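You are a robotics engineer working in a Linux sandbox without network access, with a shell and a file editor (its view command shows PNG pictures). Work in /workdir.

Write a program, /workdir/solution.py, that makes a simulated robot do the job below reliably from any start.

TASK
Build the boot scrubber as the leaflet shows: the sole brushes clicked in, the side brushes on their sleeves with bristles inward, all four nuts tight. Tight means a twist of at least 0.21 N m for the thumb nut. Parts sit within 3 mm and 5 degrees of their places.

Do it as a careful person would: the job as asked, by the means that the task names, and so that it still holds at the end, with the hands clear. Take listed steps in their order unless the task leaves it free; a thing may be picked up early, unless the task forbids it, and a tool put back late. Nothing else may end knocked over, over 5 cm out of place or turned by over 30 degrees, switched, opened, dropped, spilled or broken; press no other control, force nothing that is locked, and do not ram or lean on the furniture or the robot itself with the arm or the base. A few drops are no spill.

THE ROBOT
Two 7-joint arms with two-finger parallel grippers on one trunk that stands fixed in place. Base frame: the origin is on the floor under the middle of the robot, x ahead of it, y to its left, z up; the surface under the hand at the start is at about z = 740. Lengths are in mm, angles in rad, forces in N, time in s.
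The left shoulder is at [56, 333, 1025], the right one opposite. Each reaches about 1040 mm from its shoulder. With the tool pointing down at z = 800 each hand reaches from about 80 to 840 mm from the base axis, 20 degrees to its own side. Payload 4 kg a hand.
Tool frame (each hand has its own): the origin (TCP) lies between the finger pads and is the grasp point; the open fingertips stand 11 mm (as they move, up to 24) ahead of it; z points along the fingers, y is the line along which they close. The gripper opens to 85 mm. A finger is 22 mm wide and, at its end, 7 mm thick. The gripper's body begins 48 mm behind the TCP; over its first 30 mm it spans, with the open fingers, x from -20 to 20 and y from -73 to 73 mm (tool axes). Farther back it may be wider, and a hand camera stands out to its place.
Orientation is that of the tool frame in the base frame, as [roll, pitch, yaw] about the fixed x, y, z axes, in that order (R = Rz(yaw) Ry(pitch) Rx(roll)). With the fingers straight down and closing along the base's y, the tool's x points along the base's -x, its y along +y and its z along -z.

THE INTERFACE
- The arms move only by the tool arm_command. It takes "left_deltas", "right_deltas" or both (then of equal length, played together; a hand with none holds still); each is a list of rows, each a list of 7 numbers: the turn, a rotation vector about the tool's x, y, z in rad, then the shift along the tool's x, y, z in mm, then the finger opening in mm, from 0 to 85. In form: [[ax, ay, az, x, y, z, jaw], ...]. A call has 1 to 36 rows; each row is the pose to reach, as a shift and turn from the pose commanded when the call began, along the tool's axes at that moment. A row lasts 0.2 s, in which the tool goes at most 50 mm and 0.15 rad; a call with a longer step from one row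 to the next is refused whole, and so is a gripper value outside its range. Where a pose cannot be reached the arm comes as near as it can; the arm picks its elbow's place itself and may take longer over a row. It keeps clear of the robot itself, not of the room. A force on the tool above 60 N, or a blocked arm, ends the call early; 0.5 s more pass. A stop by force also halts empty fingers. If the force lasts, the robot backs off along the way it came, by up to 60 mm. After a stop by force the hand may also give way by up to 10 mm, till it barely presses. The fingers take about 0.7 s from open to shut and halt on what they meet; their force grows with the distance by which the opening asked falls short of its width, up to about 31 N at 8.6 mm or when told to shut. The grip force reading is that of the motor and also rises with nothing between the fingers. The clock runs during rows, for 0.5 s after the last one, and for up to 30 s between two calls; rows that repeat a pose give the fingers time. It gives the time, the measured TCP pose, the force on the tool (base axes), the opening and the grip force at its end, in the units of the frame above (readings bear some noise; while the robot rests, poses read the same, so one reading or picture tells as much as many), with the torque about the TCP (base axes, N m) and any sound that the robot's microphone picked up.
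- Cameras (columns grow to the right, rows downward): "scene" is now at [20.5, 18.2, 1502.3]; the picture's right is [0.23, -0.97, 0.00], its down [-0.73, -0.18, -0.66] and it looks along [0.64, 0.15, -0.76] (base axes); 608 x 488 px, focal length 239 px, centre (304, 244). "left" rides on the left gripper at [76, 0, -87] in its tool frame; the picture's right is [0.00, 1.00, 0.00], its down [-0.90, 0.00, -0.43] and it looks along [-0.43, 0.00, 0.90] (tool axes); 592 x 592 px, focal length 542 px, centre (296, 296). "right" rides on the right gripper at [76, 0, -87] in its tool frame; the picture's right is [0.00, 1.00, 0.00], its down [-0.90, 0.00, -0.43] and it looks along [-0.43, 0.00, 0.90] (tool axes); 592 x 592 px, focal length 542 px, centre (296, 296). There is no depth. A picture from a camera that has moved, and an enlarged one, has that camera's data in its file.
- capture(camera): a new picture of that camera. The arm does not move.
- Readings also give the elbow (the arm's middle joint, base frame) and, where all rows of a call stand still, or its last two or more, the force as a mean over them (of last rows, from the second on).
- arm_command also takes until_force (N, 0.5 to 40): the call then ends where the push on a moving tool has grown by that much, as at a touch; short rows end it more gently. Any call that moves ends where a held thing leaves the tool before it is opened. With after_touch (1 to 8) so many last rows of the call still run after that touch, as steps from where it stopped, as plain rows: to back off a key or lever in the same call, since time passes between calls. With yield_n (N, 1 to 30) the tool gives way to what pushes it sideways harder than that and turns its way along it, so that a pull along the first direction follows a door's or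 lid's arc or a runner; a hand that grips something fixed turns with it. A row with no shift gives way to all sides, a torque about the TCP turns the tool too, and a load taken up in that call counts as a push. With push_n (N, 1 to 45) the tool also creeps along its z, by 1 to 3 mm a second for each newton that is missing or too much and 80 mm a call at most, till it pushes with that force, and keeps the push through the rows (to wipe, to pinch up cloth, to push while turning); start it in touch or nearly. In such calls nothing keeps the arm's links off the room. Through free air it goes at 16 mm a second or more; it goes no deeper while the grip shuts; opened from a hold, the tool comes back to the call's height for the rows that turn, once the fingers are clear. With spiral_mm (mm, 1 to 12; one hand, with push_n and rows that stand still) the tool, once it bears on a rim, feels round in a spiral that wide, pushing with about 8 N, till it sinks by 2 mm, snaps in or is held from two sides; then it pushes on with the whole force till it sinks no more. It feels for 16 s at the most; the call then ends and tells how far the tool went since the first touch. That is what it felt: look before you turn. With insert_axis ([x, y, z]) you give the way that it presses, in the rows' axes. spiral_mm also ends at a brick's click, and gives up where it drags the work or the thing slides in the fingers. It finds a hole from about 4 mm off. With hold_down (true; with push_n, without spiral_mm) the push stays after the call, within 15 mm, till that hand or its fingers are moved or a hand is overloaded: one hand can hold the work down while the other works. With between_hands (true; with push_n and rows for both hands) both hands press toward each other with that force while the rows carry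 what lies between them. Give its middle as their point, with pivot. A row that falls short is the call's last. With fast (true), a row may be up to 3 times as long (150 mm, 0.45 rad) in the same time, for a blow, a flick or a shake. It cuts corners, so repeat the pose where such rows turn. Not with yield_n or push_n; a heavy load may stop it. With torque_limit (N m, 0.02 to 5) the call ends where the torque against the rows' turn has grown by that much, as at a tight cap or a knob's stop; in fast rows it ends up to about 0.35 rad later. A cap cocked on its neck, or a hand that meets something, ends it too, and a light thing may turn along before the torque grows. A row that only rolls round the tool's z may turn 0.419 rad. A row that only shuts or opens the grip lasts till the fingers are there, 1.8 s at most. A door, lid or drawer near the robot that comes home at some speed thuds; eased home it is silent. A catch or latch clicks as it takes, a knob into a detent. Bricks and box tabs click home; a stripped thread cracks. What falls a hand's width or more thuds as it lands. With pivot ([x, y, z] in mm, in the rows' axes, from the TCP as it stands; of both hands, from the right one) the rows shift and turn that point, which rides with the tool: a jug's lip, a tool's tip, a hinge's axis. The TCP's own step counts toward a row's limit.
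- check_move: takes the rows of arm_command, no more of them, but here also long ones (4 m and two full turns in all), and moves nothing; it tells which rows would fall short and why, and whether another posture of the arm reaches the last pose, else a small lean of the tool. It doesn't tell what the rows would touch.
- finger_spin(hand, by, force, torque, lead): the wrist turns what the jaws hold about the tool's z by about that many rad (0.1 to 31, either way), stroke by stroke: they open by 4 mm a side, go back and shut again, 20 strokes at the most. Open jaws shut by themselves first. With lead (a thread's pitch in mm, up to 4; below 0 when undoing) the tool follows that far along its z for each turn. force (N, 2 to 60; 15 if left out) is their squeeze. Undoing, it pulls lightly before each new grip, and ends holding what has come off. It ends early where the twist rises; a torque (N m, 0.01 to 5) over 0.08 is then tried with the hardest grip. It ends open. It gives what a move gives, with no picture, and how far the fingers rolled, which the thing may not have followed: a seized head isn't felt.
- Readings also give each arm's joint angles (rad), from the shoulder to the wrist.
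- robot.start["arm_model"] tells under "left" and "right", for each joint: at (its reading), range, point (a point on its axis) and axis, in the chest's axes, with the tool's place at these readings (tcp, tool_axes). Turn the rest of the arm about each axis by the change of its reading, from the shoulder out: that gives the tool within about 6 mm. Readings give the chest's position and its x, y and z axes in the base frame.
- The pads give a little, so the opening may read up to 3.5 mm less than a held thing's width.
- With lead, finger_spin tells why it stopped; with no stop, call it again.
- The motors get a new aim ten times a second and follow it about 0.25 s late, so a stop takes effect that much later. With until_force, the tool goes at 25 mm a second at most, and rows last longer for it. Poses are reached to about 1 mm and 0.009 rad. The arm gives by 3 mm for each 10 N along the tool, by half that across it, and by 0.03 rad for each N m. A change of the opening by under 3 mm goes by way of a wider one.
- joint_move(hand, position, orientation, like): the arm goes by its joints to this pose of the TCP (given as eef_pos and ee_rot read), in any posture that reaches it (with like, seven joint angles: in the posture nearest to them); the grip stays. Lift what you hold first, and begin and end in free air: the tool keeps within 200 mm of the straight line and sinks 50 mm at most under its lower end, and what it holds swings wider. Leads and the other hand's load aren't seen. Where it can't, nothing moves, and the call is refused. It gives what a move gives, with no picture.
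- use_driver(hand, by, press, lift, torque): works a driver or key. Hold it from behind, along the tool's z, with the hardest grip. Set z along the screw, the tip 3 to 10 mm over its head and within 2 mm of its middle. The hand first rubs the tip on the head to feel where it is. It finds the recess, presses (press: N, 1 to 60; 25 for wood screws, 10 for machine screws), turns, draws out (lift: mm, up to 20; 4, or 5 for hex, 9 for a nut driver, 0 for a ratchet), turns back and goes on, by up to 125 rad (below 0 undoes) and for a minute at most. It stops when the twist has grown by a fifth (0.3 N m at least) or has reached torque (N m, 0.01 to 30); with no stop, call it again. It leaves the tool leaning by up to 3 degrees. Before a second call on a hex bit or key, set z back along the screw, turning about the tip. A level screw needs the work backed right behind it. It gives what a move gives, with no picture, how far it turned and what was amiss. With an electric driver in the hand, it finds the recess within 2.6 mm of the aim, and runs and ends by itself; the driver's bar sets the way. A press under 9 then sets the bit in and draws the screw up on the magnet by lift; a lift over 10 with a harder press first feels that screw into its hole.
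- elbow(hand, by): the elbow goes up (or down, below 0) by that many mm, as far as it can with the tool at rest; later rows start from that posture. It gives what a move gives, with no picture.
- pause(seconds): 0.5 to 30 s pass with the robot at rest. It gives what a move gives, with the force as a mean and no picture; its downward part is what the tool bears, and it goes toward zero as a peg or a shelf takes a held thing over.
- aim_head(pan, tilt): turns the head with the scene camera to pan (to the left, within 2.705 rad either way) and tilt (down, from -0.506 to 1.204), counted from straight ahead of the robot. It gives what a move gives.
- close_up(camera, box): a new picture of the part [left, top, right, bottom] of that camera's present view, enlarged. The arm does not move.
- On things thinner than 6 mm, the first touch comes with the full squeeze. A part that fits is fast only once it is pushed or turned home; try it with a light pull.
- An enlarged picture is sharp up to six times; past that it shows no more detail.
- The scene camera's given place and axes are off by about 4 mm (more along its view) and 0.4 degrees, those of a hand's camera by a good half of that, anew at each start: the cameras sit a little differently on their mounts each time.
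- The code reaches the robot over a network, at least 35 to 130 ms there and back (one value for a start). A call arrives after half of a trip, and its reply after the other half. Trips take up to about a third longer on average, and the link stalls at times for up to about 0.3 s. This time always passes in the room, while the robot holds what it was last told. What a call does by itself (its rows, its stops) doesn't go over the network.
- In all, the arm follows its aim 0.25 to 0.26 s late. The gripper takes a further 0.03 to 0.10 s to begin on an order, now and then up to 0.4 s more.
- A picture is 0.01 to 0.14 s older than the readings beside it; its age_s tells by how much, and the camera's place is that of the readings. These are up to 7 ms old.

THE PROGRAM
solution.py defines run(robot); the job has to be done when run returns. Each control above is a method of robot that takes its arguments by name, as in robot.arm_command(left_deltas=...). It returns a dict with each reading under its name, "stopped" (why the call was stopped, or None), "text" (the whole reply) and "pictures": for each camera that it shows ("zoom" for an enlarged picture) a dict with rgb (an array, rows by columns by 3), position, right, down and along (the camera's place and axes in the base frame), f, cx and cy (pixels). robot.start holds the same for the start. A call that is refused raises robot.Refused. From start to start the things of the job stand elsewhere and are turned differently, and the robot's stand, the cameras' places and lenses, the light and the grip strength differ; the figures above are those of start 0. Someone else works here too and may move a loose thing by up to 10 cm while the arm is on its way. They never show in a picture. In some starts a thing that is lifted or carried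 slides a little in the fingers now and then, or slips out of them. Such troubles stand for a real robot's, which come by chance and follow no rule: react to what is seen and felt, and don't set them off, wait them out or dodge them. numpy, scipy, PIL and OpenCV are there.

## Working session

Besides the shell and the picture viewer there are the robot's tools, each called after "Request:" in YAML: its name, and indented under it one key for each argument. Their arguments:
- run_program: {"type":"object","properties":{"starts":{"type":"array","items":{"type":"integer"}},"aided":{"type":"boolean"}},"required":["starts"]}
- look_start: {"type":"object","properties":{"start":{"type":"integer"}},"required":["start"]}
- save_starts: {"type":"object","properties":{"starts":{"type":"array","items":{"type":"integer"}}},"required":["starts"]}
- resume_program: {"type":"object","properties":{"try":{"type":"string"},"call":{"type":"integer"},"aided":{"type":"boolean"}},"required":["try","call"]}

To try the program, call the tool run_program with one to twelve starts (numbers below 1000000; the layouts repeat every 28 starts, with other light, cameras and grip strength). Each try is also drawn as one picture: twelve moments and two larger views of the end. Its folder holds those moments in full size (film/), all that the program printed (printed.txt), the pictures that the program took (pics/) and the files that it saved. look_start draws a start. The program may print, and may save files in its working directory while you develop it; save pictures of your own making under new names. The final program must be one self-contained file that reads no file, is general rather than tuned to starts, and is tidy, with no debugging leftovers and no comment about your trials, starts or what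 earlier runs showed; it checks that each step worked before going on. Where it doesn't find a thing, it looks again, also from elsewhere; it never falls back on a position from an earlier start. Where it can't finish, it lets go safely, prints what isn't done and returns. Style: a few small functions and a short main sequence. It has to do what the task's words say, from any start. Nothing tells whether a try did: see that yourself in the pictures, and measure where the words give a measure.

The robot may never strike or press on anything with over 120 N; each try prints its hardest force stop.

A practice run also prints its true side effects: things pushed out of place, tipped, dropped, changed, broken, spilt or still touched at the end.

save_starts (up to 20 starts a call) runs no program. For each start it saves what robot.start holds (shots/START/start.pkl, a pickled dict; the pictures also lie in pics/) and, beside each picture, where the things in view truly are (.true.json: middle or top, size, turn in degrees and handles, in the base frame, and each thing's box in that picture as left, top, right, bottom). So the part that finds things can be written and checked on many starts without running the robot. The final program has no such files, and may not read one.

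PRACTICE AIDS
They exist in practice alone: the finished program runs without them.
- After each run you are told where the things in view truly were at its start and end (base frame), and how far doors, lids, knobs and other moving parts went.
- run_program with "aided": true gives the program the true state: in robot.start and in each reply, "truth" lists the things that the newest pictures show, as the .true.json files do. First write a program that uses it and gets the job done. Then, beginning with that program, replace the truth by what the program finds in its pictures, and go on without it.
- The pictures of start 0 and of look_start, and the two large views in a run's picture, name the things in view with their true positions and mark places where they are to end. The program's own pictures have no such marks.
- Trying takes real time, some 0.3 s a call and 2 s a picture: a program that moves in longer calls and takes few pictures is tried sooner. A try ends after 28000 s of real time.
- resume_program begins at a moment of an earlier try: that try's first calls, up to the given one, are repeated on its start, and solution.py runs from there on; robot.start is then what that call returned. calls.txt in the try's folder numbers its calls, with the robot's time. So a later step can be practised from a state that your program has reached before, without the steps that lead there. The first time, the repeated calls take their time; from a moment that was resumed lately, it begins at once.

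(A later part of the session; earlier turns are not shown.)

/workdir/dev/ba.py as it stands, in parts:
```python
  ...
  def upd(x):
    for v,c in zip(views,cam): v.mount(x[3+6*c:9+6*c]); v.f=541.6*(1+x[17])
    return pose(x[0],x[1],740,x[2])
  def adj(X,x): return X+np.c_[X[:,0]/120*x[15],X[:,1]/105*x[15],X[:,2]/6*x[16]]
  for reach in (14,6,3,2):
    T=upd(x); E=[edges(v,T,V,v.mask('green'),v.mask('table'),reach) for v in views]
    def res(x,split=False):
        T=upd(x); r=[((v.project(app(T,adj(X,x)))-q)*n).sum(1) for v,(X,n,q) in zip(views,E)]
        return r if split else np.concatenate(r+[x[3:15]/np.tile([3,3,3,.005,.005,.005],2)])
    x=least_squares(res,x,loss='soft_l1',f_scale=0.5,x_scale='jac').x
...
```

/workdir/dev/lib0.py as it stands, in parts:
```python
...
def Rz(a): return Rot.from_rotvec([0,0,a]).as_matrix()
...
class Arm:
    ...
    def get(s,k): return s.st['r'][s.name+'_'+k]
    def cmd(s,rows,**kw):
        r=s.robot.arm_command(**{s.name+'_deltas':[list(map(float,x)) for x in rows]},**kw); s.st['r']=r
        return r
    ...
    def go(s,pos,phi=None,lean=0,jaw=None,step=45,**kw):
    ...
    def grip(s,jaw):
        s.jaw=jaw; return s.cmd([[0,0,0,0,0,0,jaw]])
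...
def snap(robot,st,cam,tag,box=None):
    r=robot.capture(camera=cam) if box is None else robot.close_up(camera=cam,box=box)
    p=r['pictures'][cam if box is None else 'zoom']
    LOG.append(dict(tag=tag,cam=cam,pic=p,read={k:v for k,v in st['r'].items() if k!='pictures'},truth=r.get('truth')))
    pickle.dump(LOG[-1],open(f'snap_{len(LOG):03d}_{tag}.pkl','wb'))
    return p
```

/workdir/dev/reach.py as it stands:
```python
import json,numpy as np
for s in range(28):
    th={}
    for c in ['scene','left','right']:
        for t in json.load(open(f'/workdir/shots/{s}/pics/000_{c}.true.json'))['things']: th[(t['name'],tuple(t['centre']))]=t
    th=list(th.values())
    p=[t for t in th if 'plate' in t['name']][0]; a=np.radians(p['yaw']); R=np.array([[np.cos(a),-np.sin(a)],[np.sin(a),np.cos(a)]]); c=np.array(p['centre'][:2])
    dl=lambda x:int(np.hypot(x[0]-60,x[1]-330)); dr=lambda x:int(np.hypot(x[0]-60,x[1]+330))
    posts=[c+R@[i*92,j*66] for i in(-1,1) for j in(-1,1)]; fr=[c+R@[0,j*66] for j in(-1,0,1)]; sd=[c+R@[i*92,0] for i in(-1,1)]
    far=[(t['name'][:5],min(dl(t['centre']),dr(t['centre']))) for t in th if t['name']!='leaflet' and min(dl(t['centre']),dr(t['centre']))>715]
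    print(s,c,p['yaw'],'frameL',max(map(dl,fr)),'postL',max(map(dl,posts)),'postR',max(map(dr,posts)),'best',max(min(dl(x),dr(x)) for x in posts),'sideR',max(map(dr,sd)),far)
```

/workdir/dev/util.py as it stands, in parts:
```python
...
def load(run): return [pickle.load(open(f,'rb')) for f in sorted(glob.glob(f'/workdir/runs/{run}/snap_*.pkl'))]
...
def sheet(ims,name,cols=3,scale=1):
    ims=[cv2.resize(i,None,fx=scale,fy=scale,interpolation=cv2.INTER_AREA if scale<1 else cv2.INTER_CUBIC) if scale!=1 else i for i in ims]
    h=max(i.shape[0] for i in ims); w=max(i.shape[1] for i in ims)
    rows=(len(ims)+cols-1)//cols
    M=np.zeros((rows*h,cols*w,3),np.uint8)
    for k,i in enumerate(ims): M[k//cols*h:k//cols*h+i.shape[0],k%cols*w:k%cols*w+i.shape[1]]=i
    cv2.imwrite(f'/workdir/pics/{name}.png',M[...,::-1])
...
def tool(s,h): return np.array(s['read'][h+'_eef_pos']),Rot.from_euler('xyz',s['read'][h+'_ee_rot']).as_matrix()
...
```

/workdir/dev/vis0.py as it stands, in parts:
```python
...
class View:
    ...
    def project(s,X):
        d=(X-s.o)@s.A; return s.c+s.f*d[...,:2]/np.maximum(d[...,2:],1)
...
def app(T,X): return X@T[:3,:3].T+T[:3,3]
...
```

```bash
cd /workdir/dev; sed -i 's|\[x\[3:15\]/np.tile(\[3,3,3,.005,.005,.005\],2)\]|[x[3:15]/np.tile([3,3,3,.005,.005,.005],2),x[15:]/[.3,.3,.001]]|; s/for reach in (14,6,3,2)/for reach in (20,12,8,5,4)/' ba.py; cat >> ba.py <<'E'
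  T=upd(x)
  for v,(X,n,q) in zip(views,E):
    def r1(d): return ((v.project(app(T,adj(X,x))-d[:3])-q)*n).sum(1)
    o=least_squares(r1,np.zeros(3),loss='soft_l1',f_scale=0.3); print('   ',o.x,np.median(abs(o.fun)).round(2))
E
python3 ba.py; python3 -c "
from util import *
S=load('005_start0')
for s in S[:7]+S[11:15]:
    o,R=tool(s,s['cam']); print((s['pic']['position']-(o+R@[75.7,0,-87.3])).round(2))
"
```

```text
given [499.81  72.34] -88.6231835867236 L [-1.2  -2.73  0.39] [ 0.25 -0.09  0.33] R [ 2.15 -0.03  0.62] [ 0.13  0.1  -0.  ] [-0.15  0.02] 0.010069943898829328
[(231, 1.99), (245, 0.21), (228, 0.63), (243, 0.19), (210, 0.67), (243, 0.18), (209, 0.51), (231, 1.14), (242, 1.0), (231, 0.79), (242, 1.6)]
    [-0.06  1.34  0.19] 0.07
    [0.14 0.03 0.01] 0.06
    [0.21 0.45 0.13] 0.07
    [ 0.14 -0.11 -0.07] 0.08
    [-0.04  0.15 -0.63] 0.09
    [ 0.04 -0.16  0.15] 0.08
    [0.27 0.09 0.29] 0.11
    [-0.11 -0.94  0.52] 0.18
    [-0.7  -0.18  0.06] 0.16
    [-0.21 -0.63 -0.26] 0.16
    [-1.   -1.26 -0.09] 0.14
read [499.9   71.83] -88.70703535465225 L [-1.23 -2.7   0.47] [ 0.26 -0.1   0.4 ] R [ 2.62 -2.99  1.1 ] [-0.16 -0.01 -0.04] [-0.31 -0.02] 0.028561696532076047
[(232, 0.18), (244, 0.1), (230, 0.11), (242, 0.11), (209, 0.2), (243, 0.1), (209, 0.27), (230, 0.12), (243, 0.12), (230, 0.29), (245, 0.32)]
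    [ 0.04  0.13 -0.01] 0.07
    [0.05 0.   0.02] 0.08
    [-0.07 -0.06 -0.  ] 0.07
    [-0.07  0.07 -0.01] 0.08
    [ 0.22 -0.07 -0.02] 0.07
    [ 0.04 -0.15 -0.05] 0.06
    [ 0.29 -0.06  0.09] 0.07
    [-0.06 -0.07 -0.11] 0.13
    [ 0.02  0.04 -0.12] 0.11
    [0.02 0.22 0.23] 0.12
    [-0.23  0.05  0.13] 0.11
[-0.08 -0.27  0.15]
[0.08 0.16 0.42]
[-0.37 -0.17  0.25]
[0.13 0.1  0.6 ]
[-0.04  0.45  0.9 ]
[0.   0.14 0.07]
[ 0.17 -0.19  0.15]
[ 0.4   0.54 -1.3 ]
[ 0.47  1.   -0.9 ]
[ 0.8   1.07 -0.4 ]
[ 1.24  1.   -0.6 ]
```

```bash
cd /workdir
cat > dev/e2.py <<'E'
def brief(a,tag=''):
    r=a.st['r']; n=a.name
    print(tag,'t',r['clock'],'p',r[n+'_eef_pos'],'rot',r[n+'_ee_rot'],'F',r[n+'_contact_force'],'T',r[n+'_torque'],'w',r[n+'_width'],r[n+'_finger_force'],'stop',r['stopped'],
          [l for l in r['text'].split('\n') if not l.startswith(('left','right','clock','chest','head'))])
def run(robot):
    st={'r':robot.start}
    L,Rr=Arm(robot,'left',st),Arm(robot,'right',st)
    Rr.go([380,-300,1050],-0.5)
    a=np.radians(-88.7); P=lambda x,y,z: np.array([499.9,71.85,z])+Rz(a)@[x,y,0]
    def exact(A,p,phi,**k):
        A.go(p,phi,**k); A.go(p,phi)
    ph=np.radians(94.5)
    L.go([378,351,850],ph,jaw=50); brief(L,'move'); st['r']=robot.pause(seconds=0.5); brief(L,'pause');st['r']=robot.pause(seconds=1); brief(L,'pause')
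    r=robot.capture(camera='left'); print(list(r.keys()), r['text']); 
    t=[t for t in r['truth'] if t['name']=='sole brush']; print(t)
    exact(L,[378,351,773.3],ph); brief(L,'down'); snap(robot,st,'left','sole_pre')
    L.grip(0); brief(L,'grip'); snap(robot,st,'left','sole_grip')
    L.go([378,351,910],ph); st['r']=robot.pause(seconds=0.5); brief(L,'lift'); snap(robot,st,'left','sole_lift')
    ph=a+np.pi
    L.go(P(0,0,910),ph); snap(robot,st,'left','sole_over')
    exact(L,P(0,0,792),ph); brief(L,'hover'); snap(robot,st,'left','sole_hover')
    for k in range(16):
        L.cmd([[0,0,0,0,0,1.5,0]]*2); brief(L,'press')
        if L.get('contact_force')[2]>42: break
    snap(robot,st,'left','sole_in')
    L.cmd([[0,0,0,0,0,-z,0] for z in (3,6,9,12)]); brief(L,'back')
    L.cmd([[0,0,0,0,0,-z,0] for z in (2,4)]); brief(L,'pull')
    L.grip(44); L.go(P(0,0,910),ph); snap(robot,st,'left','sole_done')
    # sleeve
    L.go([606,222,910],0.5,jaw=40); exact(L,[606,222,800],0.5); snap(robot,st,'left','sl_pre')
    L.grip(0); brief(L,'grip'); L.go([606,222,940],0.5); brief(L,'lift'); snap(robot,st,'left','sl_lift')
    L.go(P(-92,66,940),0.5); exact(L,P(-92,66,924),0.5); snap(robot,st,'left','sl_over'); snap(robot,st,'scene','sl_over',[240,200,340,300])
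    L.go(P(-92,66,895),0.5,step=4,until_force=4); brief(L,'ins')
    if not st['r']['stopped']:
        L.go(P(-92,66,800),0.5,step=5,until_force=4); brief(L,'ins2'); snap(robot,st,'left','sl_low')
        L.grip(40); brief(L,'open'); snap(robot,st,'left','sl_open')
        L.go(P(-92,66,940),0.5)
    L.go([400,400,1000],0.5)
    # side brush
    ph=-np.pi
    Rr.go([447,-302,900],ph,jaw=80); exact(Rr,[447,-302,785],ph); brief(Rr,'side'); snap(robot,st,'right','side_pre')
    for w in (60,54,50,44,38,30,0):
        Rr.grip(w); brief(Rr,'grip%d'%w)
    snap(robot,st,'right','side_grip')
    Rr.go([447,-302,900],ph); st['r']=robot.pause(seconds=0.5); brief(Rr,'lift'); snap(robot,st,'right','side_lift')
    Rr.go([447,-302,790],ph); Rr.go([447,-302,780],ph,step=2,until_force=5); brief(Rr,'set'); Rr.grip(85); Rr.go([447,-302,950],ph)
    # drag plate by a post
    ph=-np.pi/2
    Rr.go(P(92,-66,950),ph,jaw=30); exact(Rr,P(92,-66,845),ph); Rr.grip(0); brief(Rr,'post')
    for k in range(6):
        Rr.cmd([[0,0,0,2,0,0,0]]*2); brief(Rr,'drag')
    Rr.grip(30); Rr.go(P(92,-66,950),ph)
E
cat dev/lib0.py dev/e2.py > solution.py
```

```text
(no output)
```

Request:
run_program:
  starts: [0]
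  aided: true

```text
start 0: the program ran to its end; ended at 97 s after 90 calls; force stops 0; side effects: none; picture: runs/006_start0/film.png
truly, at the start (base frame, mm): scrubber plate middle [500.0, 72.0, 799.0], turned -88.0 degrees; side brush middle [562.0, -142.0, 762.0], turned -176.0 degrees; side brush middle [447.0, -302.0, 762.0], turned 0.0 degrees; spacer sleeve middle [348.0, 174.0, 765.0], turned 147.0 degrees; spacer sleeve middle [665.0, 168.0, 765.0], turned 142.0 degrees; spacer sleeve middle [326.0, 400.0, 765.0], turned 125.0 degrees; spacer sleeve middle [606.0, 222.0, 765.0], turned 77.0 degrees; sole brush middle [378.0, 351.0, 762.0], turned 94.0 degrees; sole brush middle [484.0, 403.0, 762.0], turned -174.0 degrees; sole brush middle [479.0, 537.0, 762.0], turned 4.0 degrees; thumb nut middle [336.0, 4.0, 748.0], turned 37.0 degrees; thumb nut middle [684.0, 71.0, 748.0], turned -142.0 degrees; thumb nut middle [630.0, -364.0, 748.0], turned 35.0 degrees; thumb nut middle [651.0, 15.0, 748.0], turned -16.0 degrees
truly, at the end (base frame, mm): scrubber plate middle [500.0, 75.0, 799.0], turned -89.0 degrees; side brush middle [562.0, -142.0, 762.0], turned -176.0 degrees; side brush middle [449.0, -302.0, 762.0], turned 0.0 degrees; spacer sleeve middle [348.0, 174.0, 765.0], turned 147.0 degrees; spacer sleeve middle [665.0, 168.0, 765.0], turned 142.0 degrees; spacer sleeve middle [326.0, 400.0, 765.0], turned 125.0 degrees; spacer sleeve middle [565.0, 167.0, 774.0], turned 73.0 degrees; sole brush middle [500.0, 75.0, 773.0], turned 91.0 degrees; sole brush middle [484.0, 403.0, 762.0], turned -174.0 degrees; sole brush middle [479.0, 537.0, 762.0], turned 4.0 degrees; thumb nut middle [336.0, 4.0, 748.0], turned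 37.0 degrees; thumb nut middle [684.0, 71.0, 748.0], turned -142.0 degrees; thumb nut middle [630.0, -364.0, 748.0], turned 35.0 degrees; thumb nut middle [651.0, 15.0, 748.0], turned -16.0 degrees; leaflet middle [838.0, 120.0, 873.0], turned -89.0 degrees
 rot [3.14, -0.002, 0.005] F [0.1, 0.1, -0.5] T [0.0, 0.0, -0.01] w 80.5 0.0 stop None []
grip60 t 67.7 p [446.4, -301.9, 784.3] rot [-3.142, -0.002, 0.005] F [0.6, 0.5, -0.5] T [0.0, 0.01, 0.01] w 60.4 0.0 stop None []
grip54 t 68.7 p [446.6, -301.9, 785.5] rot [-3.142, -0.004, 0.005] F [-0.4, 1.0, 0.0] T [0.01, -0.01, -0.01] w 55.9 5.1 stop None []
grip50 t 69.5 p [446.6, -301.9, 785.6] rot [-3.141, -0.003, 0.004] F [0.0, 0.2, 2.8] T [-0.01, 0.13, 0.02] w 55.9 17.1 stop None []
grip44 t 71.0 p [446.6, -301.9, 785.5] rot [-3.141, -0.005, 0.004] F [-0.2, 0.2, 5.7] T [-0.01, 0.24, -0.02] w 55.9 30.5 stop None []
grip38 t 71.8 p [446.6, -301.8, 785.5] rot [-3.141, -0.003, 0.004] F [-0.4, 0.0, 6.7] T [-0.02, 0.23, -0.04] w 55.9 29.9 stop None []
grip30 t 72.6 p [446.6, -301.8, 785.5] rot [-3.141, -0.005, 0.004] F [-1.0, -0.5, 5.8] T [-0.01, 0.1, -0.03] w 55.9 30.1 stop None []
grip0 t 73.4 p [446.6, -301.8, 785.5] rot [-3.141, -0.005, 0.004] F [-1.2, 0.1, 4.1] T [-0.01, -0.2, 0.02] w 55.9 30.2 stop None []
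lift t 76.5 p [447.3, -302.4, 899.0] rot [-3.141, 0.002, 0.003] F [-0.8, -0.6, -1.8] T [0.01, 0.02, -0.01] w 55.9 30.1 stop None []
set t 79.5 p [448.5, -302.0, 785.5] rot [3.141, -0.002, -0.004] F [0.0, -0.1, 1.6] T [-0.02, 0.13, 0.0] w 55.9 30.3 stop stopped in row 6 (right hand): the force on the tool changed by as much as was asked; the commanded pose now lies on the row's line, as far along as the tool got ["stopped in row 6 (right hand): the force on the tool changed by as much as was asked; the commanded pose now lies on the row's line, as far along as the tool got"]
post t 88.4 p [436.1, -22.0, 845.6] rot [3.136, -0.005, 1.567] F [-0.2, 0.1, 0.2] T [0.03, 0.02, -0.01] w 7.6 31.2 stop None []
drag t 89.4 p [436.1, -21.9, 845.6] rot [3.138, -0.002, 1.566] F [-0.7, -3.2, 1.5] T [-0.04, 0.04, 0.0] w 7.6 30.7 stop None []
drag t 90.4 p [436.1, -21.9, 845.6] rot [3.138, 0.002, 1.565] F [-0.4, -6.8, 1.8] T [-0.09, 0.05, -0.01] w 7.6 30.3 stop None []
drag t 91.4 p [436.1, -21.8, 845.6] rot [3.138, 0.004, 1.564] F [-0.7, -7.5, 1.6] T [-0.11, 0.06, -0.02] w 7.6 30.2 stop None []
drag t 92.4 p [436.4, -21.7, 845.7] rot [-3.141, 0.009, 1.564] F [-1.6, -9.7, 3.3] T [-0.2, 0.06, -0.01] w 7.6 30.8 stop None []
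drag t 93.4 p [436.0, -19.7, 845.5] rot [3.14, 0.01, 1.562] F [-1.5, -10.9, 2.3] T [-0.25, 0.07, 0.01] w 7.6 30.6 stop None []
drag t 94.4 p [435.7, -17.7, 845.3] rot [-3.141, 0.01, 1.562] F [-2.4, -11.5, 2.8] T [-0.26, 0.04, -0.02] w 7.6 30.9 stop None []
```

```bash
cd /workdir; cut -c1-260 runs/006_start0/printed.txt | head -36; cd dev; python3 -c "
from util import *
S=load('006_start0')
print([(i,s['tag']) for i,s in enumerate(S)])
sheet([s['pic']['rgb'] for s in S if s['tag'] not in ('sole_grip',)],'a',5,0.62)
"
```

```text
move t 5.1 p [378.1, 350.8, 850.1] rot [3.136, -0.001, -1.497] F [0.0, 0.5, 0.1] T [0.03, -0.01, 0.01] w 50.1 0.0 stop None []
pause t 6.1 p [378.0, 350.8, 850.4] rot [3.138, -0.002, -1.489] F [-0.4, -1.0, 0.1] T [0.0, 0.04, 0.01] w 50.1 0.0 stop None []
pause t 7.7 p [378.0, 350.8, 850.3] rot [3.138, -0.002, -1.489] F [0.0, 0.7, -0.5] T [0.03, 0.0, 0.01] w 50.1 0.1 stop None []
['stopped', 'text', 'taken', 'truth', 'pictures'] taken
[{'name': 'sole brush', 'centre': [378.0, 351.0, 762.0], 'size': [120.0, 32.0, 45.0], 'yaw': 94.0, 'tilt': 0, 'foot_top_z': [740.0, 785.0]}, {'name': 'sole brush', 'centre': [484.0, 403.0, 762.0], 'size': [120.0, 32.0, 45.0], 'yaw': -174.0, 'tilt': 0, 'foot_to
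down t 9.6 p [378.3, 351.5, 773.9] rot [-3.14, 0.005, -1.49] F [-0.5, -0.7, 0.2] T [-0.01, 0.03, 0.03] w 50.1 0.1 stop None []
grip t 10.9 p [379.0, 351.5, 773.9] rot [-3.14, 0.005, -1.49] F [-1.1, 0.1, 0.4] T [-0.03, -0.04, -0.04] w 32.1 31.0 stop None []
lift t 13.4 p [377.3, 352.0, 910.0] rot [-3.138, -0.002, -1.493] F [-0.7, 0.0, -0.1] T [0.01, 0.03, -0.02] w 32.1 30.7 stop None []
hover t 17.6 p [500.0, 72.1, 792.3] rot [-3.135, 0.0, -1.555] F [0.2, 0.7, -0.9] T [0.03, -0.05, 0.01] w 32.1 30.4 stop None []
press t 18.7 p [499.9, 72.0, 791.1] rot [-3.136, 0.0, -1.555] F [-0.5, -0.2, -1.1] T [-0.03, -0.02, -0.01] w 32.1 31.3 stop None []
press t 19.7 p [499.9, 71.9, 788.7] rot [-3.135, 0.0, -1.555] F [0.3, -0.2, -0.5] T [-0.01, 0.0, -0.01] w 32.1 31.5 stop None []
press t 20.7 p [499.9, 72.0, 787.5] rot [-3.135, 0.0, -1.555] F [0.7, -0.9, -0.9] T [-0.03, 0.01, 0.02] w 32.1 31.0 stop None []
press t 21.7 p [500.2, 72.3, 786.2] rot [-3.135, 0.0, -1.555] F [-0.2, -0.1, -1.0] T [-0.02, -0.01, 0.01] w 32.1 30.7 stop None []
press t 22.7 p [499.7, 72.1, 785.8] rot [-3.135, 0.002, -1.555] F [0.0, 0.0, 0.1] T [0.08, 0.0, 0.03] w 32.1 30.6 stop None []
press t 23.7 p [499.7, 72.1, 784.2] rot [-3.136, 0.002, -1.553] F [-1.1, -0.2, 2.1] T [0.03, 0.03, 0.04] w 32.1 30.7 stop None []
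press t 24.8 p [499.8, 72.3, 783.3] rot [-3.138, 0.004, -1.553] F [-0.9, 0.2, 2.7] T [-0.01, 0.06, 0.0] w 32.1 30.9 stop None ['heard: snap']
press t 25.8 p [499.8, 72.2, 783.3] rot [-3.138, 0.004, -1.553] F [-1.8, 0.8, 6.7] T [0.03, 0.06, -0.01] w 32.1 30.9 stop None []
press t 26.8 p [499.8, 72.2, 783.3] rot [-3.138, 0.004, -1.553] F [-1.8, 2.2, 8.2] T [0.04, 0.1, -0.01] w 32.1 31.0 stop None []
press t 27.8 p [499.8, 72.2, 783.3] rot [-3.138, 0.004, -1.553] F [-2.8, 2.3, 11.7] T [0.04, 0.14, 0.01] w 32.1 31.4 stop None []
press t 28.8 p [499.8, 72.2, 783.3] rot [-3.138, 0.004, -1.553] F [-4.3, 3.7, 14.6] T [0.03, 0.12, 0.05] w 32.1 31.1 stop None []
press t 29.8 p [499.8, 72.2, 783.3] rot [-3.138, 0.005, -1.553] F [-5.1, 5.0, 19.0] T [0.08, 0.16, 0.02] w 32.1 31.1 stop None []
press t 30.8 p [499.8, 72.2, 783.2] rot [-3.136, 0.005, -1.553] F [-5.5, 5.1, 19.3] T [0.07, 0.18, 0.01] w 32.1 30.3 stop None []
press t 31.8 p [499.9, 71.8, 781.2] rot [-3.136, 0.005, -1.553] F [-5.3, 4.3, 21.2] T [0.12, 0.14, 0.06] w 32.1 30.5 stop None []
press t 32.8 p [499.7, 71.5, 780.3] rot [-3.138, 0.003, -1.553] F [-5.6, 2.7, 20.7] T [0.09, 0.18, 0.04] w 32.1 30.6 stop None []
press t 33.7 p [499.9, 71.2, 778.8] rot [-3.136, 0.003, -1.553] F [-5.2, 3.7, 20.9] T [0.08, 0.1, 0.03] w 32.1 30.8 stop None []
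back t 35.2 p [499.9, 71.2, 778.8] rot [-3.138, 0.003, -1.553] F [0.1, 0.1, -1.9] T [0.03, -0.05, 0.05] w 32.1 31.3 stop None []
pull t 36.2 p [499.9, 72.4, 784.2] rot [-3.138, 0.003, -1.555] F [0.8, 0.2, 0.2] T [-0.01, 0.02, 0.02] w 32.1 31.1 stop None ['heard: pop']
grip t 44.3 p [607.0, 222.5, 799.6] rot [3.138, -0.003, -2.637] F [0.0, -1.2, -1.2] T [0.01, -0.03, -0.01] w 20.1 31.1 stop None []
lift t 45.8 p [605.2, 223.2, 941.3] rot [-3.14, 0.002, -2.644] F [0.0, -0.5, 0.3] T [-0.03, -0.01, -0.01] w 20.1 31.4 stop None []
ins t 50.8 p [563.9, 165.2, 895.2] rot [-3.142, -0.004, -2.637] F [-0.4, 0.2, -0.4] T [0.07, 0.01, 0.02] w 20.1 30.4 stop None []
ins2 t 54.7 p [563.8, 165.0, 825.6] rot [-3.14, 0.005, -2.648] F [-1.1, 1.3, 0.3] T [-0.02, 0.03, 0.03] w 20.1 30.6 stop stopped in row 17 (left hand): the force on the tool changed by as much as was asked; the commanded pose now lies on the row's line, as far
open t 55.8 p [564.1, 164.1, 825.8] rot [-3.14, 0.005, -2.648] F [-1.1, -0.4, 0.6] T [0.0, -0.04, -0.01] w 39.9 0.1 stop None []
side t 66.6 p [446.4, -302.0, 785.3] rot [3.14, -0.002, 0.005] F [0.1, 0.1, -0.5] T [0.0, 0.0, -0.01] w 80.5 0.0 stop None []
grip60 t 67.7 p [446.4, -301.9, 784.3] rot [-3.142, -0.002, 0.005] F [0.6, 0.5, -0.5] T [0.0, 0.01, 0.01] w 60.4 0.0 stop None []
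grip54 t 68.7 p [446.6, -301.9, 785.5] rot [-3.142, -0.004, 0.005] F [-0.4, 1.0, 0.0] T [0.01, -0.01, -0.01] w 55.9 5.1 stop None []
grip50 t 69.5 p [446.6, -301.9, 785.6] rot [-3.141, -0.003, 0.004] F [0.0, 0.2, 2.8] T [-0.01, 0.13, 0.02] w 55.9 17.1 stop None []
[(0, 'sole_pre'), (1, 'sole_grip'), (2, 'sole_lift'), (3, 'sole_over'), (4, 'sole_hover'), (5, 'sole_in'), (6, 'sole_done'), (7, 'sl_pre'), (8, 'sl_lift'), (9, 'sl_over'), (10, 'sl_over'), (11, 'sl_low'), (12, 'sl_open'), (13, 'side_pre'), (14, 'side_grip'), (15, 'side_lift')]
```

View /workdir/pics/a.png

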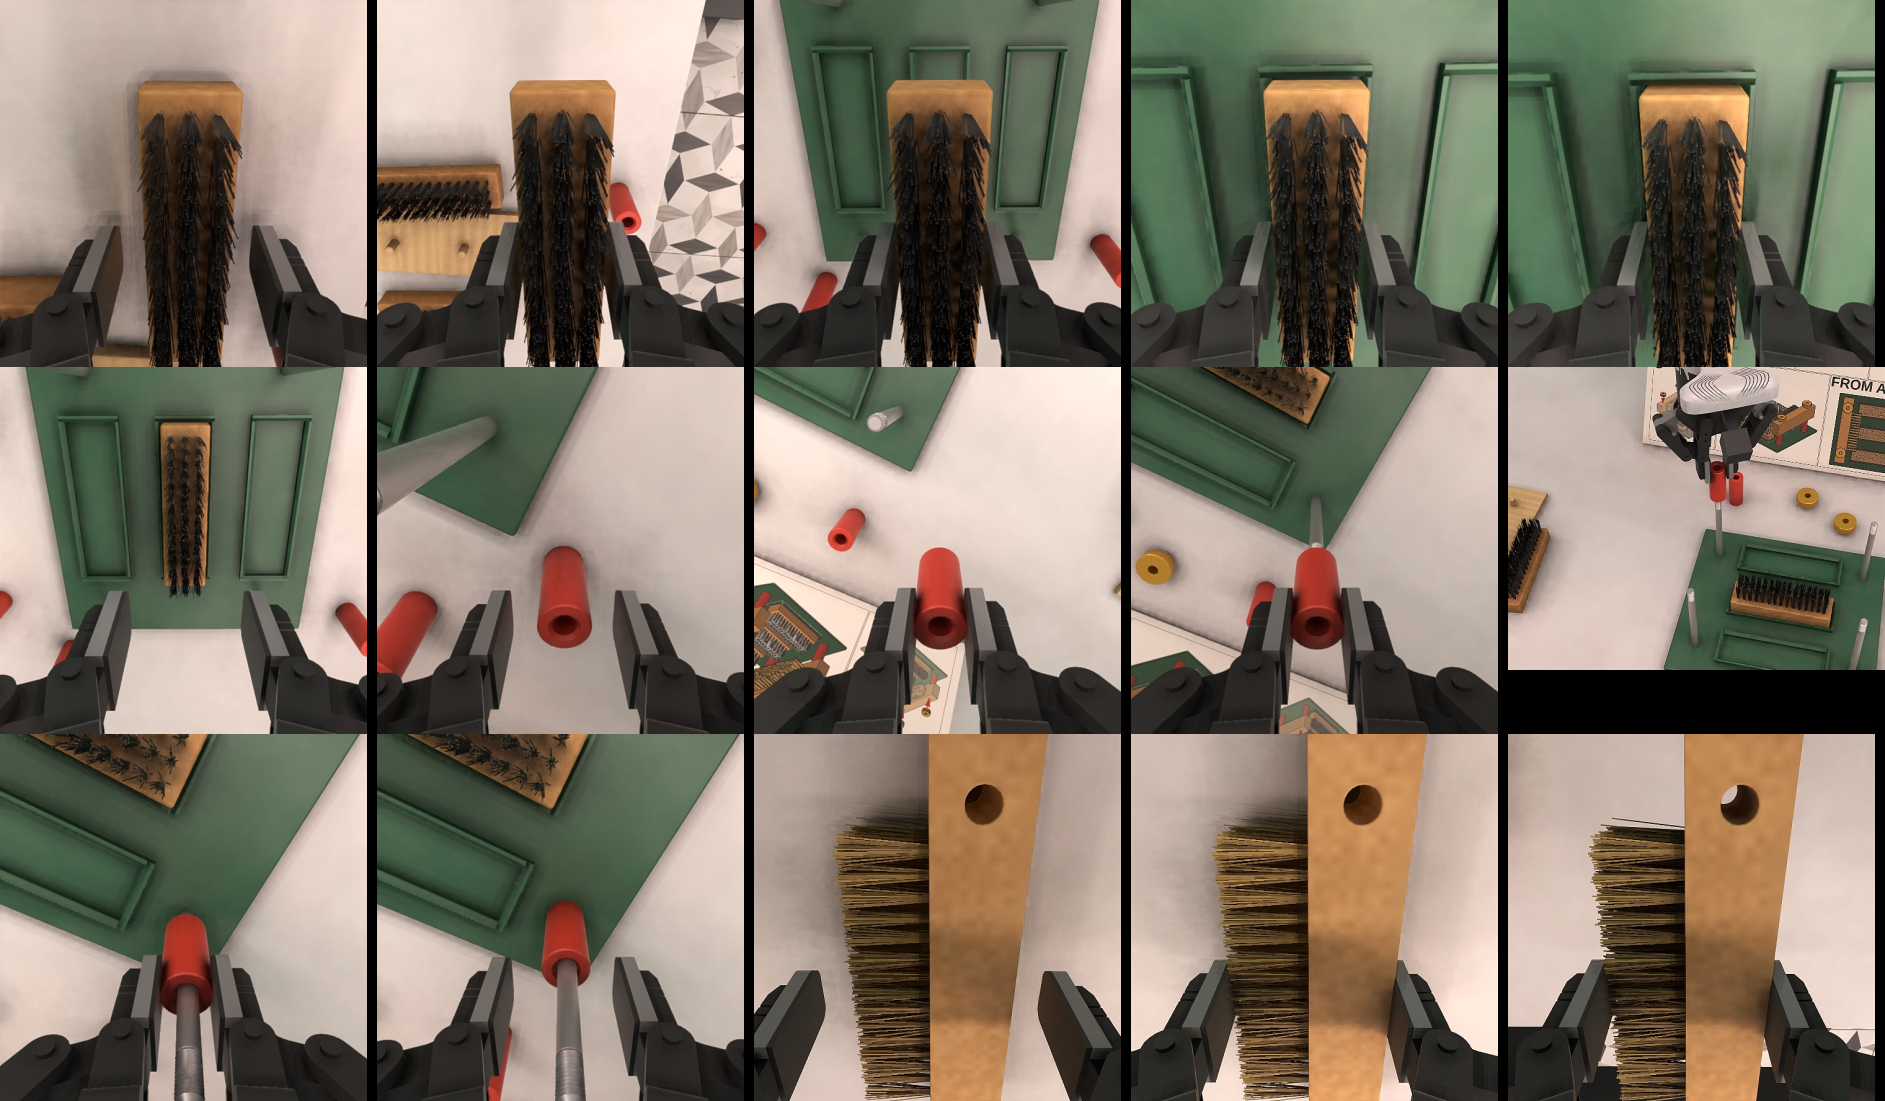

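```bash
cd /workdir
cat > dev/e3.py <<'E'
def brief(a,tag=''):
    r=a.st['r']; n=a.name
    print(tag,'t',r['clock'],'p',r[n+'_eef_pos'],'rot',r[n+'_ee_rot'],'F',r[n+'_contact_force'],'T',r[n+'_torque'],'w',r[n+'_width'],r[n+'_finger_force'],
          [l[:230] for l in r['text'].split('\n') if not l.startswith(('left_','right_','left j','right j','clock','chest','head'))])
def run(robot):
    st={'r':robot.start}
    L,Rr=Arm(robot,'left',st),Arm(robot,'right',st)
    Rr.go([380,-300,1050],-0.5)
    a=np.radians(-88.7); P=lambda x,y,z: np.array([499.9,71.85,z])+Rz(a)@[x,y,0]
    def exact(A,p,phi,**k):
        A.go(p,phi,**k); st['r']=robot.pause(seconds=0.5); A.go(p,phi); st['r']=robot.pause(seconds=0.5)
    def truth(name,near):
        t=[t for t in robot.capture(camera='scene')['truth']+robot.capture(camera='left')['truth']+robot.capture(camera='right')['truth'] if t['name']==name]
        t=min(t,key=lambda t:np.hypot(t['centre'][0]-near[0],t['centre'][1]-near[1])); print(t); return t['centre']
    for (x,y),(u,v),ph in [((606,222),(92,66),0.5),((348,174),(92,-66),1.0)]:
        L.go([x,y,950],ph,jaw=40); x,y,_=truth('spacer sleeve',(x,y)); exact(L,[x,y,800],ph)
        L.grip(0); L.go([x,y,940],ph)
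        L.go(P(u,v,940),ph); exact(L,P(u,v,924),ph)
        L.go(P(u,v,895),ph,step=4,until_force=4); brief(L,'ins')
        for z in (850,835,828,822,816,810):
            L.go(P(u,v,z),ph,step=5,until_force=8); brief(L,'ins2')
        L.grip(40); L.go(P(u,v,950),ph)
    L.go([400,400,1000],0.5)
    # side brush at (447,-302), bristles toward +y
    ph=-np.pi
    Rr.go([447,-302,900],ph,jaw=80); truth('side brush',(447,-302)); exact(Rr,[447,-302,785],ph)
    Rr.grip(0); brief(Rr,'grip')
    Rr.go([447,-302,930],ph); ph=a+np.pi/2-np.pi
    Rr.go(P(78,0,930),ph); exact(Rr,P(78,0,910),ph); brief(Rr,'over'); snap(robot,st,'right','side_over'); snap(robot,st,'scene','side_over',[280,220,380,320])
    Rr.go(P(78,0,890),ph,step=3,until_force=4); brief(Rr,'ins'); snap(robot,st,'right','side_in')
    Rr.go(P(78,0,838),ph,step=5,until_force=6); brief(Rr,'ins'); snap(robot,st,'right','side_low')
    Rr.grip(66); brief(Rr,'open'); Rr.go(P(78,0,950),ph)
    for (x,y),(u,v),err in [((651,15),(92,-66),0),((684,71),(92,66),1.5)]:
        ph=-2.5
        Rr.go([x,y,950],ph,jaw=45); x,y,_=truth('thumb nut',(x,y)); exact(Rr,[x,y,767],ph); snap(robot,st,'right','nut_pre')
        Rr.grip(0); brief(Rr,'grip'); Rr.go([x,y,910],ph); Rr.go(P(u,v,910),ph); exact(Rr,P(u+err,v,892),ph); brief(Rr,'over'); snap(robot,st,'right','nut_over')
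        Rr.go(P(u+err,v,872),ph,step=1.5,until_force=3); brief(Rr,'touch'); snap(robot,st,'right','nut_on')
        if err:
            Rr.cmd([[0,0,0,0,0,0,0]]*3,push_n=6,spiral_mm=4); brief(Rr,'spiral')
        for k in range(6):
            st['r']=robot.finger_spin(hand='right',by=6.3 if k==0 else 31,lead=1.25,torque=0.3); brief(Rr,'spin')
            if k==0: snap(robot,st,'right','nut_spun')
            if 'twist' in st['r']['text'] or 'tight' in st['r']['text']: break
        Rr.jaw=45
        y=Rr.R[:,1]; Rr.phi=np.arctan2(-y[0],y[1])%(2*np.pi)-2*np.pi; print(Rr.phi,Rr.get('joint angles'))
        snap(robot,st,'right','nut_done')
        Rr.go(P(u,v,950),Rr.phi); truth('thumb nut',P(u,v,0))
    Rr.go([380,-300,1050],-0.5)
    ph=np.pi
    L.go(P(-92,-66,950),ph,jaw=30); exact(L,P(-92,-66,800),ph); L.grip(0); brief(L,'post')
    L.go(P(-92,-66,800)+[0,70,0],ph,step=5); brief(L,'drag')
    L.grip(30); L.go(L.pos+[0,0,150],ph)
E
cat dev/lib0.py dev/e3.py > solution.py
```

```text
(no output)
```

Request:
run_program:
  starts: [0]
  aided: true

```text
start 0: the program ran to its end; ended at 374 s after 144 calls; force stops 1, the hardest at 60 N; side effects: none; picture: runs/007_start0/film.png
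truly, at the start (base frame, mm): scrubber plate middle [500.0, 72.0, 799.0], turned -88.0 degrees; side brush middle [562.0, -142.0, 762.0], turned -176.0 degrees; side brush middle [447.0, -302.0, 762.0], turned 0.0 degrees; spacer sleeve middle [348.0, 174.0, 765.0], turned 147.0 degrees; spacer sleeve middle [665.0, 168.0, 765.0], turned 142.0 degrees; spacer sleeve middle [326.0, 400.0, 765.0], turned 125.0 degrees; spacer sleeve middle [606.0, 222.0, 765.0], turned 77.0 degrees; sole brush middle [378.0, 351.0, 762.0], turned 94.0 degrees; sole brush middle [484.0, 403.0, 762.0], turned -174.0 degrees; sole brush middle [479.0, 537.0, 762.0], turned 4.0 degrees; thumb nut middle [336.0, 4.0, 748.0], turned 37.0 degrees; thumb nut middle [684.0, 71.0, 748.0], turned -142.0 degrees; thumb nut middle [630.0, -364.0, 748.0], turned 35.0 degrees; thumb nut middle [651.0, 15.0, 748.0], turned -16.0 degrees
truly, at the end (base frame, mm): scrubber plate middle [490.0, 119.0, 799.0], turned -99.0 degrees; side brush middle [562.0, -142.0, 762.0], turned -176.0 degrees; side brush middle [478.0, 42.0, 821.0], turned -9.0 degrees; spacer sleeve middle [410.0, 39.0, 774.0], turned 124.0 degrees; spacer sleeve middle [665.0, 168.0, 765.0], turned 142.0 degrees; spacer sleeve middle [326.0, 400.0, 765.0], turned 125.0 degrees; sole brush middle [378.0, 351.0, 762.0], turned 94.0 degrees; sole brush middle [484.0, 403.0, 762.0], turned -174.0 degrees; sole brush middle [479.0, 537.0, 762.0], turned 4.0 degrees; thumb nut middle [336.0, 4.0, 748.0], turned 37.0 degrees; thumb nut middle [684.0, 71.0, 748.0], turned -142.0 degrees; thumb nut middle [630.0, -364.0, 748.0], turned 35.0 degrees; thumb nut middle [410.0, 39.0, 851.0], turned -54.0 degrees; leaflet middle [838.0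, 120.0, 873.0], turned -89.0 degrees
6.0], 'yaw': -142.0, 'tilt': 0, 'foot_top_z': [740.0, 756.0]}
grip t 311.1 p [678.1, 67.9, 782.8] rot [-3.14, -0.01, 0.628] F [0.2, 0.8, 1.2] T [-0.01, 0.0, 0.04] w 0.0 25.4 []
over t 318.7 p [568.4, -19.1, 892.2] rot [3.138, -0.002, 0.644] F [0.0, -0.1, 0.9] T [-0.01, -0.01, 0.01] w 0.0 24.4 []
touch t 321.1 p [568.4, -19.1, 882.9] rot [3.14, -0.002, 0.644] F [-0.1, -0.3, 0.2] T [0.0, 0.03, 0.02] w 0.0 24.6 ["stopped in row 8 (right hand): the force on the tool changed by as much as was asked; the commanded pose now lies on the row's line, as far along as the tool got"]
spiral t 338.4 p [567.2, -22.8, 882.6] rot [3.14, -0.012, 0.644] F [1.8, 1.8, 6.6] T [0.09, 0.01, 0.01] w 0.0 25.1 ['the right tool went since the first touch: [-0.8, -3.6, 0.0]']
spin t 340.5 p [566.8, -23.0, 882.6] rot [-3.14, -0.005, 0.644] F [1.2, 0.5, 2.3] T [0.02, -0.03, -0.02] w 0.0 25.3 ['fingers rolled: 0.0', 'strokes: 0', 'stopped: the jaws are shut, and hold nothing']
spin t 342.7 p [566.8, -23.0, 882.7] rot [-3.14, -0.003, 0.644] F [0.3, -0.2, 0.2] T [-0.02, -0.01, -0.01] w 0.0 25.3 ['fingers rolled: 0.0', 'strokes: 0', 'stopped: the jaws are shut, and hold nothing']
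spin t 344.8 p [566.8, -23.0, 882.7] rot [-3.14, -0.003, 0.644] F [-0.1, -0.1, 0.2] T [0.01, -0.02, 0.01] w 0.0 25.0 ['fingers rolled: 0.0', 'strokes: 0', 'stopped: the jaws are shut, and hold nothing']
spin t 346.9 p [566.8, -23.0, 882.7] rot [-3.14, -0.003, 0.644] F [0.9, 0.1, -0.8] T [-0.02, -0.01, -0.02] w 0.0 25.1 ['fingers rolled: 0.0', 'strokes: 0', 'stopped: the jaws are shut, and hold nothing']
spin t 348.9 p [566.8, -23.0, 882.7] rot [-3.14, -0.003, 0.644] F [-0.1, -0.3, 0.4] T [0.04, 0.02, 0.0] w 0.0 25.1 ['fingers rolled: 0.0', 'strokes: 0', 'stopped: the jaws are shut, and hold nothing']
spin t 351.0 p [566.8, -23.0, 882.7] rot [-3.14, -0.003, 0.644] F [0.7, 0.3, 0.4] T [0.02, 0.01, 0.0] w 0.0 24.5 ['fingers rolled: 0.0', 'strokes: 0', 'stopped: the jaws are shut, and hold nothing']
-2.497587875632151 [0.578, 0.803, 0.075, 1.175, -0.061, 1.162, 0.141]
{'name': 'thumb nut', 'centre': [436.0, -22.0, 851.0], 'size': [30.0, 29.0, 16.0], 'yaw': -43.0, 'tilt': 0, 'foot_top_z': [843.0, 859.0]}
post t 367.1 p [430.9, 161.7, 810.9] rot [3.141, -0.012, -0.003] F [-6.4, 1.9, 23.8] T [1.62, -0.05, 0.24] w 7.7 30.1 ['stops so far: 1, the hardest at 60 N']
drag t 370.7 p [440.4, 216.1, 810.9] rot [3.126, -0.021, -0.012] F [-1.9, -25.2, 50.4] T [-0.18, 0.71, -0.08] w 7.7 30.5 ['stops so far: 1, the hardest at 60 N']
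```

```bash
cd /workdir; grep -v "^{" runs/007_start0/printed.txt | sed 's/stopped in row \([0-9]*\) (.* hand): the force on the tool changed by as much as was asked.*/UNTIL \1/' | cut -c1-300 | head -28; cd dev; python3 -c "
from util import *
S=load('007_start0')
print([(i,s['tag']) for i,s in enumerate(S)])
sheet([s['pic']['rgb'] for s in S[:10]],'a',5,0.62)
"
```

```text
ins t 20.4 p [567.6, -18.4, 894.9] rot [-3.14, 0.007, -2.64] F [1.0, 0.0, -0.9] T [-0.02, -0.03, 0.0] w 20.1 30.5 []
ins2 t 22.8 p [567.7, -18.4, 848.8] rot [3.14, -0.002, -2.641] F [-0.6, -0.1, 0.7] T [-0.01, 0.01, 0.01] w 20.1 30.8 []
ins2 t 23.9 p [568.1, -18.6, 835.5] rot [3.14, -0.002, -2.641] F [-0.2, 0.1, -0.3] T [0.0, -0.01, 0.05] w 20.1 30.9 []
ins2 t 24.9 p [568.2, -18.7, 828.1] rot [3.14, -0.002, -2.641] F [-0.9, -0.3, -0.9] T [0.01, 0.02, 0.02] w 20.1 30.7 []
ins2 t 25.9 p [568.1, -18.4, 822.1] rot [-3.142, 0.007, -2.641] F [-0.3, 0.4, -0.5] T [0.03, -0.01, -0.01] w 20.1 30.8 []
ins2 t 26.9 p [567.9, -18.4, 816.0] rot [-3.142, -0.002, -2.641] F [-0.8, 0.6, 0.0] T [-0.04, 0.02, -0.03] w 20.1 30.9 []
ins2 t 27.9 p [568.2, -19.0, 810.8] rot [-3.142, -0.002, -2.641] F [-0.4, 1.7, -0.1] T [0.01, -0.01, -0.01] w 20.1 30.2 []
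ins t 47.3 p [435.8, -21.5, 895.0] rot [3.141, 0.0, -2.141] F [1.6, -0.7, 0.2] T [-0.09, -0.15, 0.02] w 20.0 30.6 []
ins2 t 49.9 p [436.0, -21.5, 849.4] rot [3.138, -0.002, -2.142] F [0.2, 0.7, -0.1] T [-0.01, 0.0, 0.05] w 20.0 30.5 []
ins2 t 51.0 p [436.3, -22.4, 835.6] rot [3.14, -0.002, -2.142] F [0.6, -1.5, 0.6] T [0.06, 0.14, 0.01] w 7.7 11.2 []
ins2 t 52.2 p [436.3, -22.4, 835.6] rot [3.138, -0.002, -2.142] F [0.8, -0.6, 1.0] T [-0.05, -0.02, 0.0] w 7.7 31.1 ["UNTIL 2
ins2 t 53.3 p [436.1, -22.5, 835.5] rot [-3.138, 0.003, -2.141] F [0.0, -0.1, 0.4] T [-0.01, -0.04, -0.01] w 7.7 31.0 ["UNTIL 3
ins2 t 54.5 p [436.1, -22.5, 835.5] rot [-3.138, 0.003, -2.141] F [0.6, -0.5, 0.1] T [-0.02, 0.02, -0.02] w 7.7 30.6 ["UNTIL 3
ins2 t 55.5 p [436.1, -22.5, 835.5] rot [-3.138, 0.003, -2.141] F [0.4, 1.0, 0.7] T [-0.02, 0.0, -0.04] w 7.7 31.0 ["UNTIL 3
grip t 72.1 p [446.8, -301.7, 784.4] rot [-3.14, -0.005, -0.005] F [0.0, 0.5, 1.3] T [0.01, 0.13, -0.01] w 56.1 30.5 []
over t 80.8 p [502.1, -6.0, 910.7] rot [3.14, -0.004, 0.024] F [0.3, 0.2, -1.6] T [0.04, 0.01, 0.0] w 56.1 30.1 []
ins t 82.9 p [501.2, -6.9, 890.1] rot [-3.138, 0.004, 0.026] F [0.0, 0.7, -1.5] T [0.01, 0.03, 0.02] w 56.1 30.6 []
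ins t 85.9 p [502.0, -5.5, 847.5] rot [-3.138, 0.0, 0.026] F [-0.9, -0.5, 0.0] T [-0.02, -0.1, -0.04] w 56.1 30.3 ["UNTIL 11
open t 87.5 p [501.4, -6.1, 847.3] rot [-3.14, 0.0, 0.026] F [0.1, 0.2, 0.5] T [0.03, 0.02, 0.01] w 66.3 0.1 []
grip t 96.7 p [650.7, 15.0, 767.2] rot [-3.142, -0.003, 0.642] F [-0.8, 0.0, 0.6] T [0.02, 0.01, -0.01] w 30.1 31.0 []
over t 103.9 p [435.8, -22.0, 892.2] rot [3.141, 0.003, 0.642] F [0.0, -0.8, 0.4] T [-0.04, 0.0, 0.04] w 30.1 30.6 []
touch t 107.0 p [436.4, -22.0, 877.6] rot [3.141, 0.005, 0.642] F [-1.1, -1.1, 0.1] T [-0.01, 0.0, -0.03] w 30.1 30.7 ["UNTIL 12
spin t 129.8 p [437.0, -21.6, 876.6] rot [3.14, -0.002, -2.522] F [-0.3, 0.6, -0.4] T [0.01, -0.01, 0.02] w 45.1 0.1 ['fingers rolled: 6.301', 'strokes: 3']
spin t 189.4 p [436.6, -22.2, 874.7] rot [3.135, 0.005, -2.876] F [-0.1, 0.3, -0.3] T [-0.02, 0.0, 0.01] w 45.1 0.0 ['fingers rolled: 12.915', 'strokes: 5']
spin t 249.2 p [436.2, -22.1, 872.1] rot [-3.14, 0.004, -2.88] F [-0.2, -0.9, -0.3] T [0.0, 0.01, 0.02] w 45.1 0.0 ['fingers rolled: 12.566', 'strokes: 5']
spin t 297.9 p [436.9, -22.2, 871.5] rot [-3.14, 0.0, -0.114] F [1.0, -1.2, -0.2] T [0.03, -0.04, -0.01] w 45.1 0.1 ['fingers rolled: 6.493', 'strokes: 5', 'stopped: the twist at the wrist rose to the torque asked for']
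-3.255592653589793 [0.719, 0.597, 0.058, 1.63, -0.042, 0.915, -0.759]
grip t 311.1 p [678.1, 67.9, 782.8] rot [-3.14, -0.01, 0.628] F [0.2, 0.8, 1.2] T [-0.01, 0.0, 0.04] w 0.0 25.4 []
[(0, 'side_over'), (1, 'side_over'), (2, 'side_in'), (3, 'side_low'), (4, 'nut_pre'), (5, 'nut_over'), (6, 'nut_on'), (7, 'nut_spun'), (8, 'nut_done'), (9, 'nut_pre'), (10, 'nut_over'), (11, 'nut_on'), (12, 'nut_spun'), (13, 'nut_done')]
```

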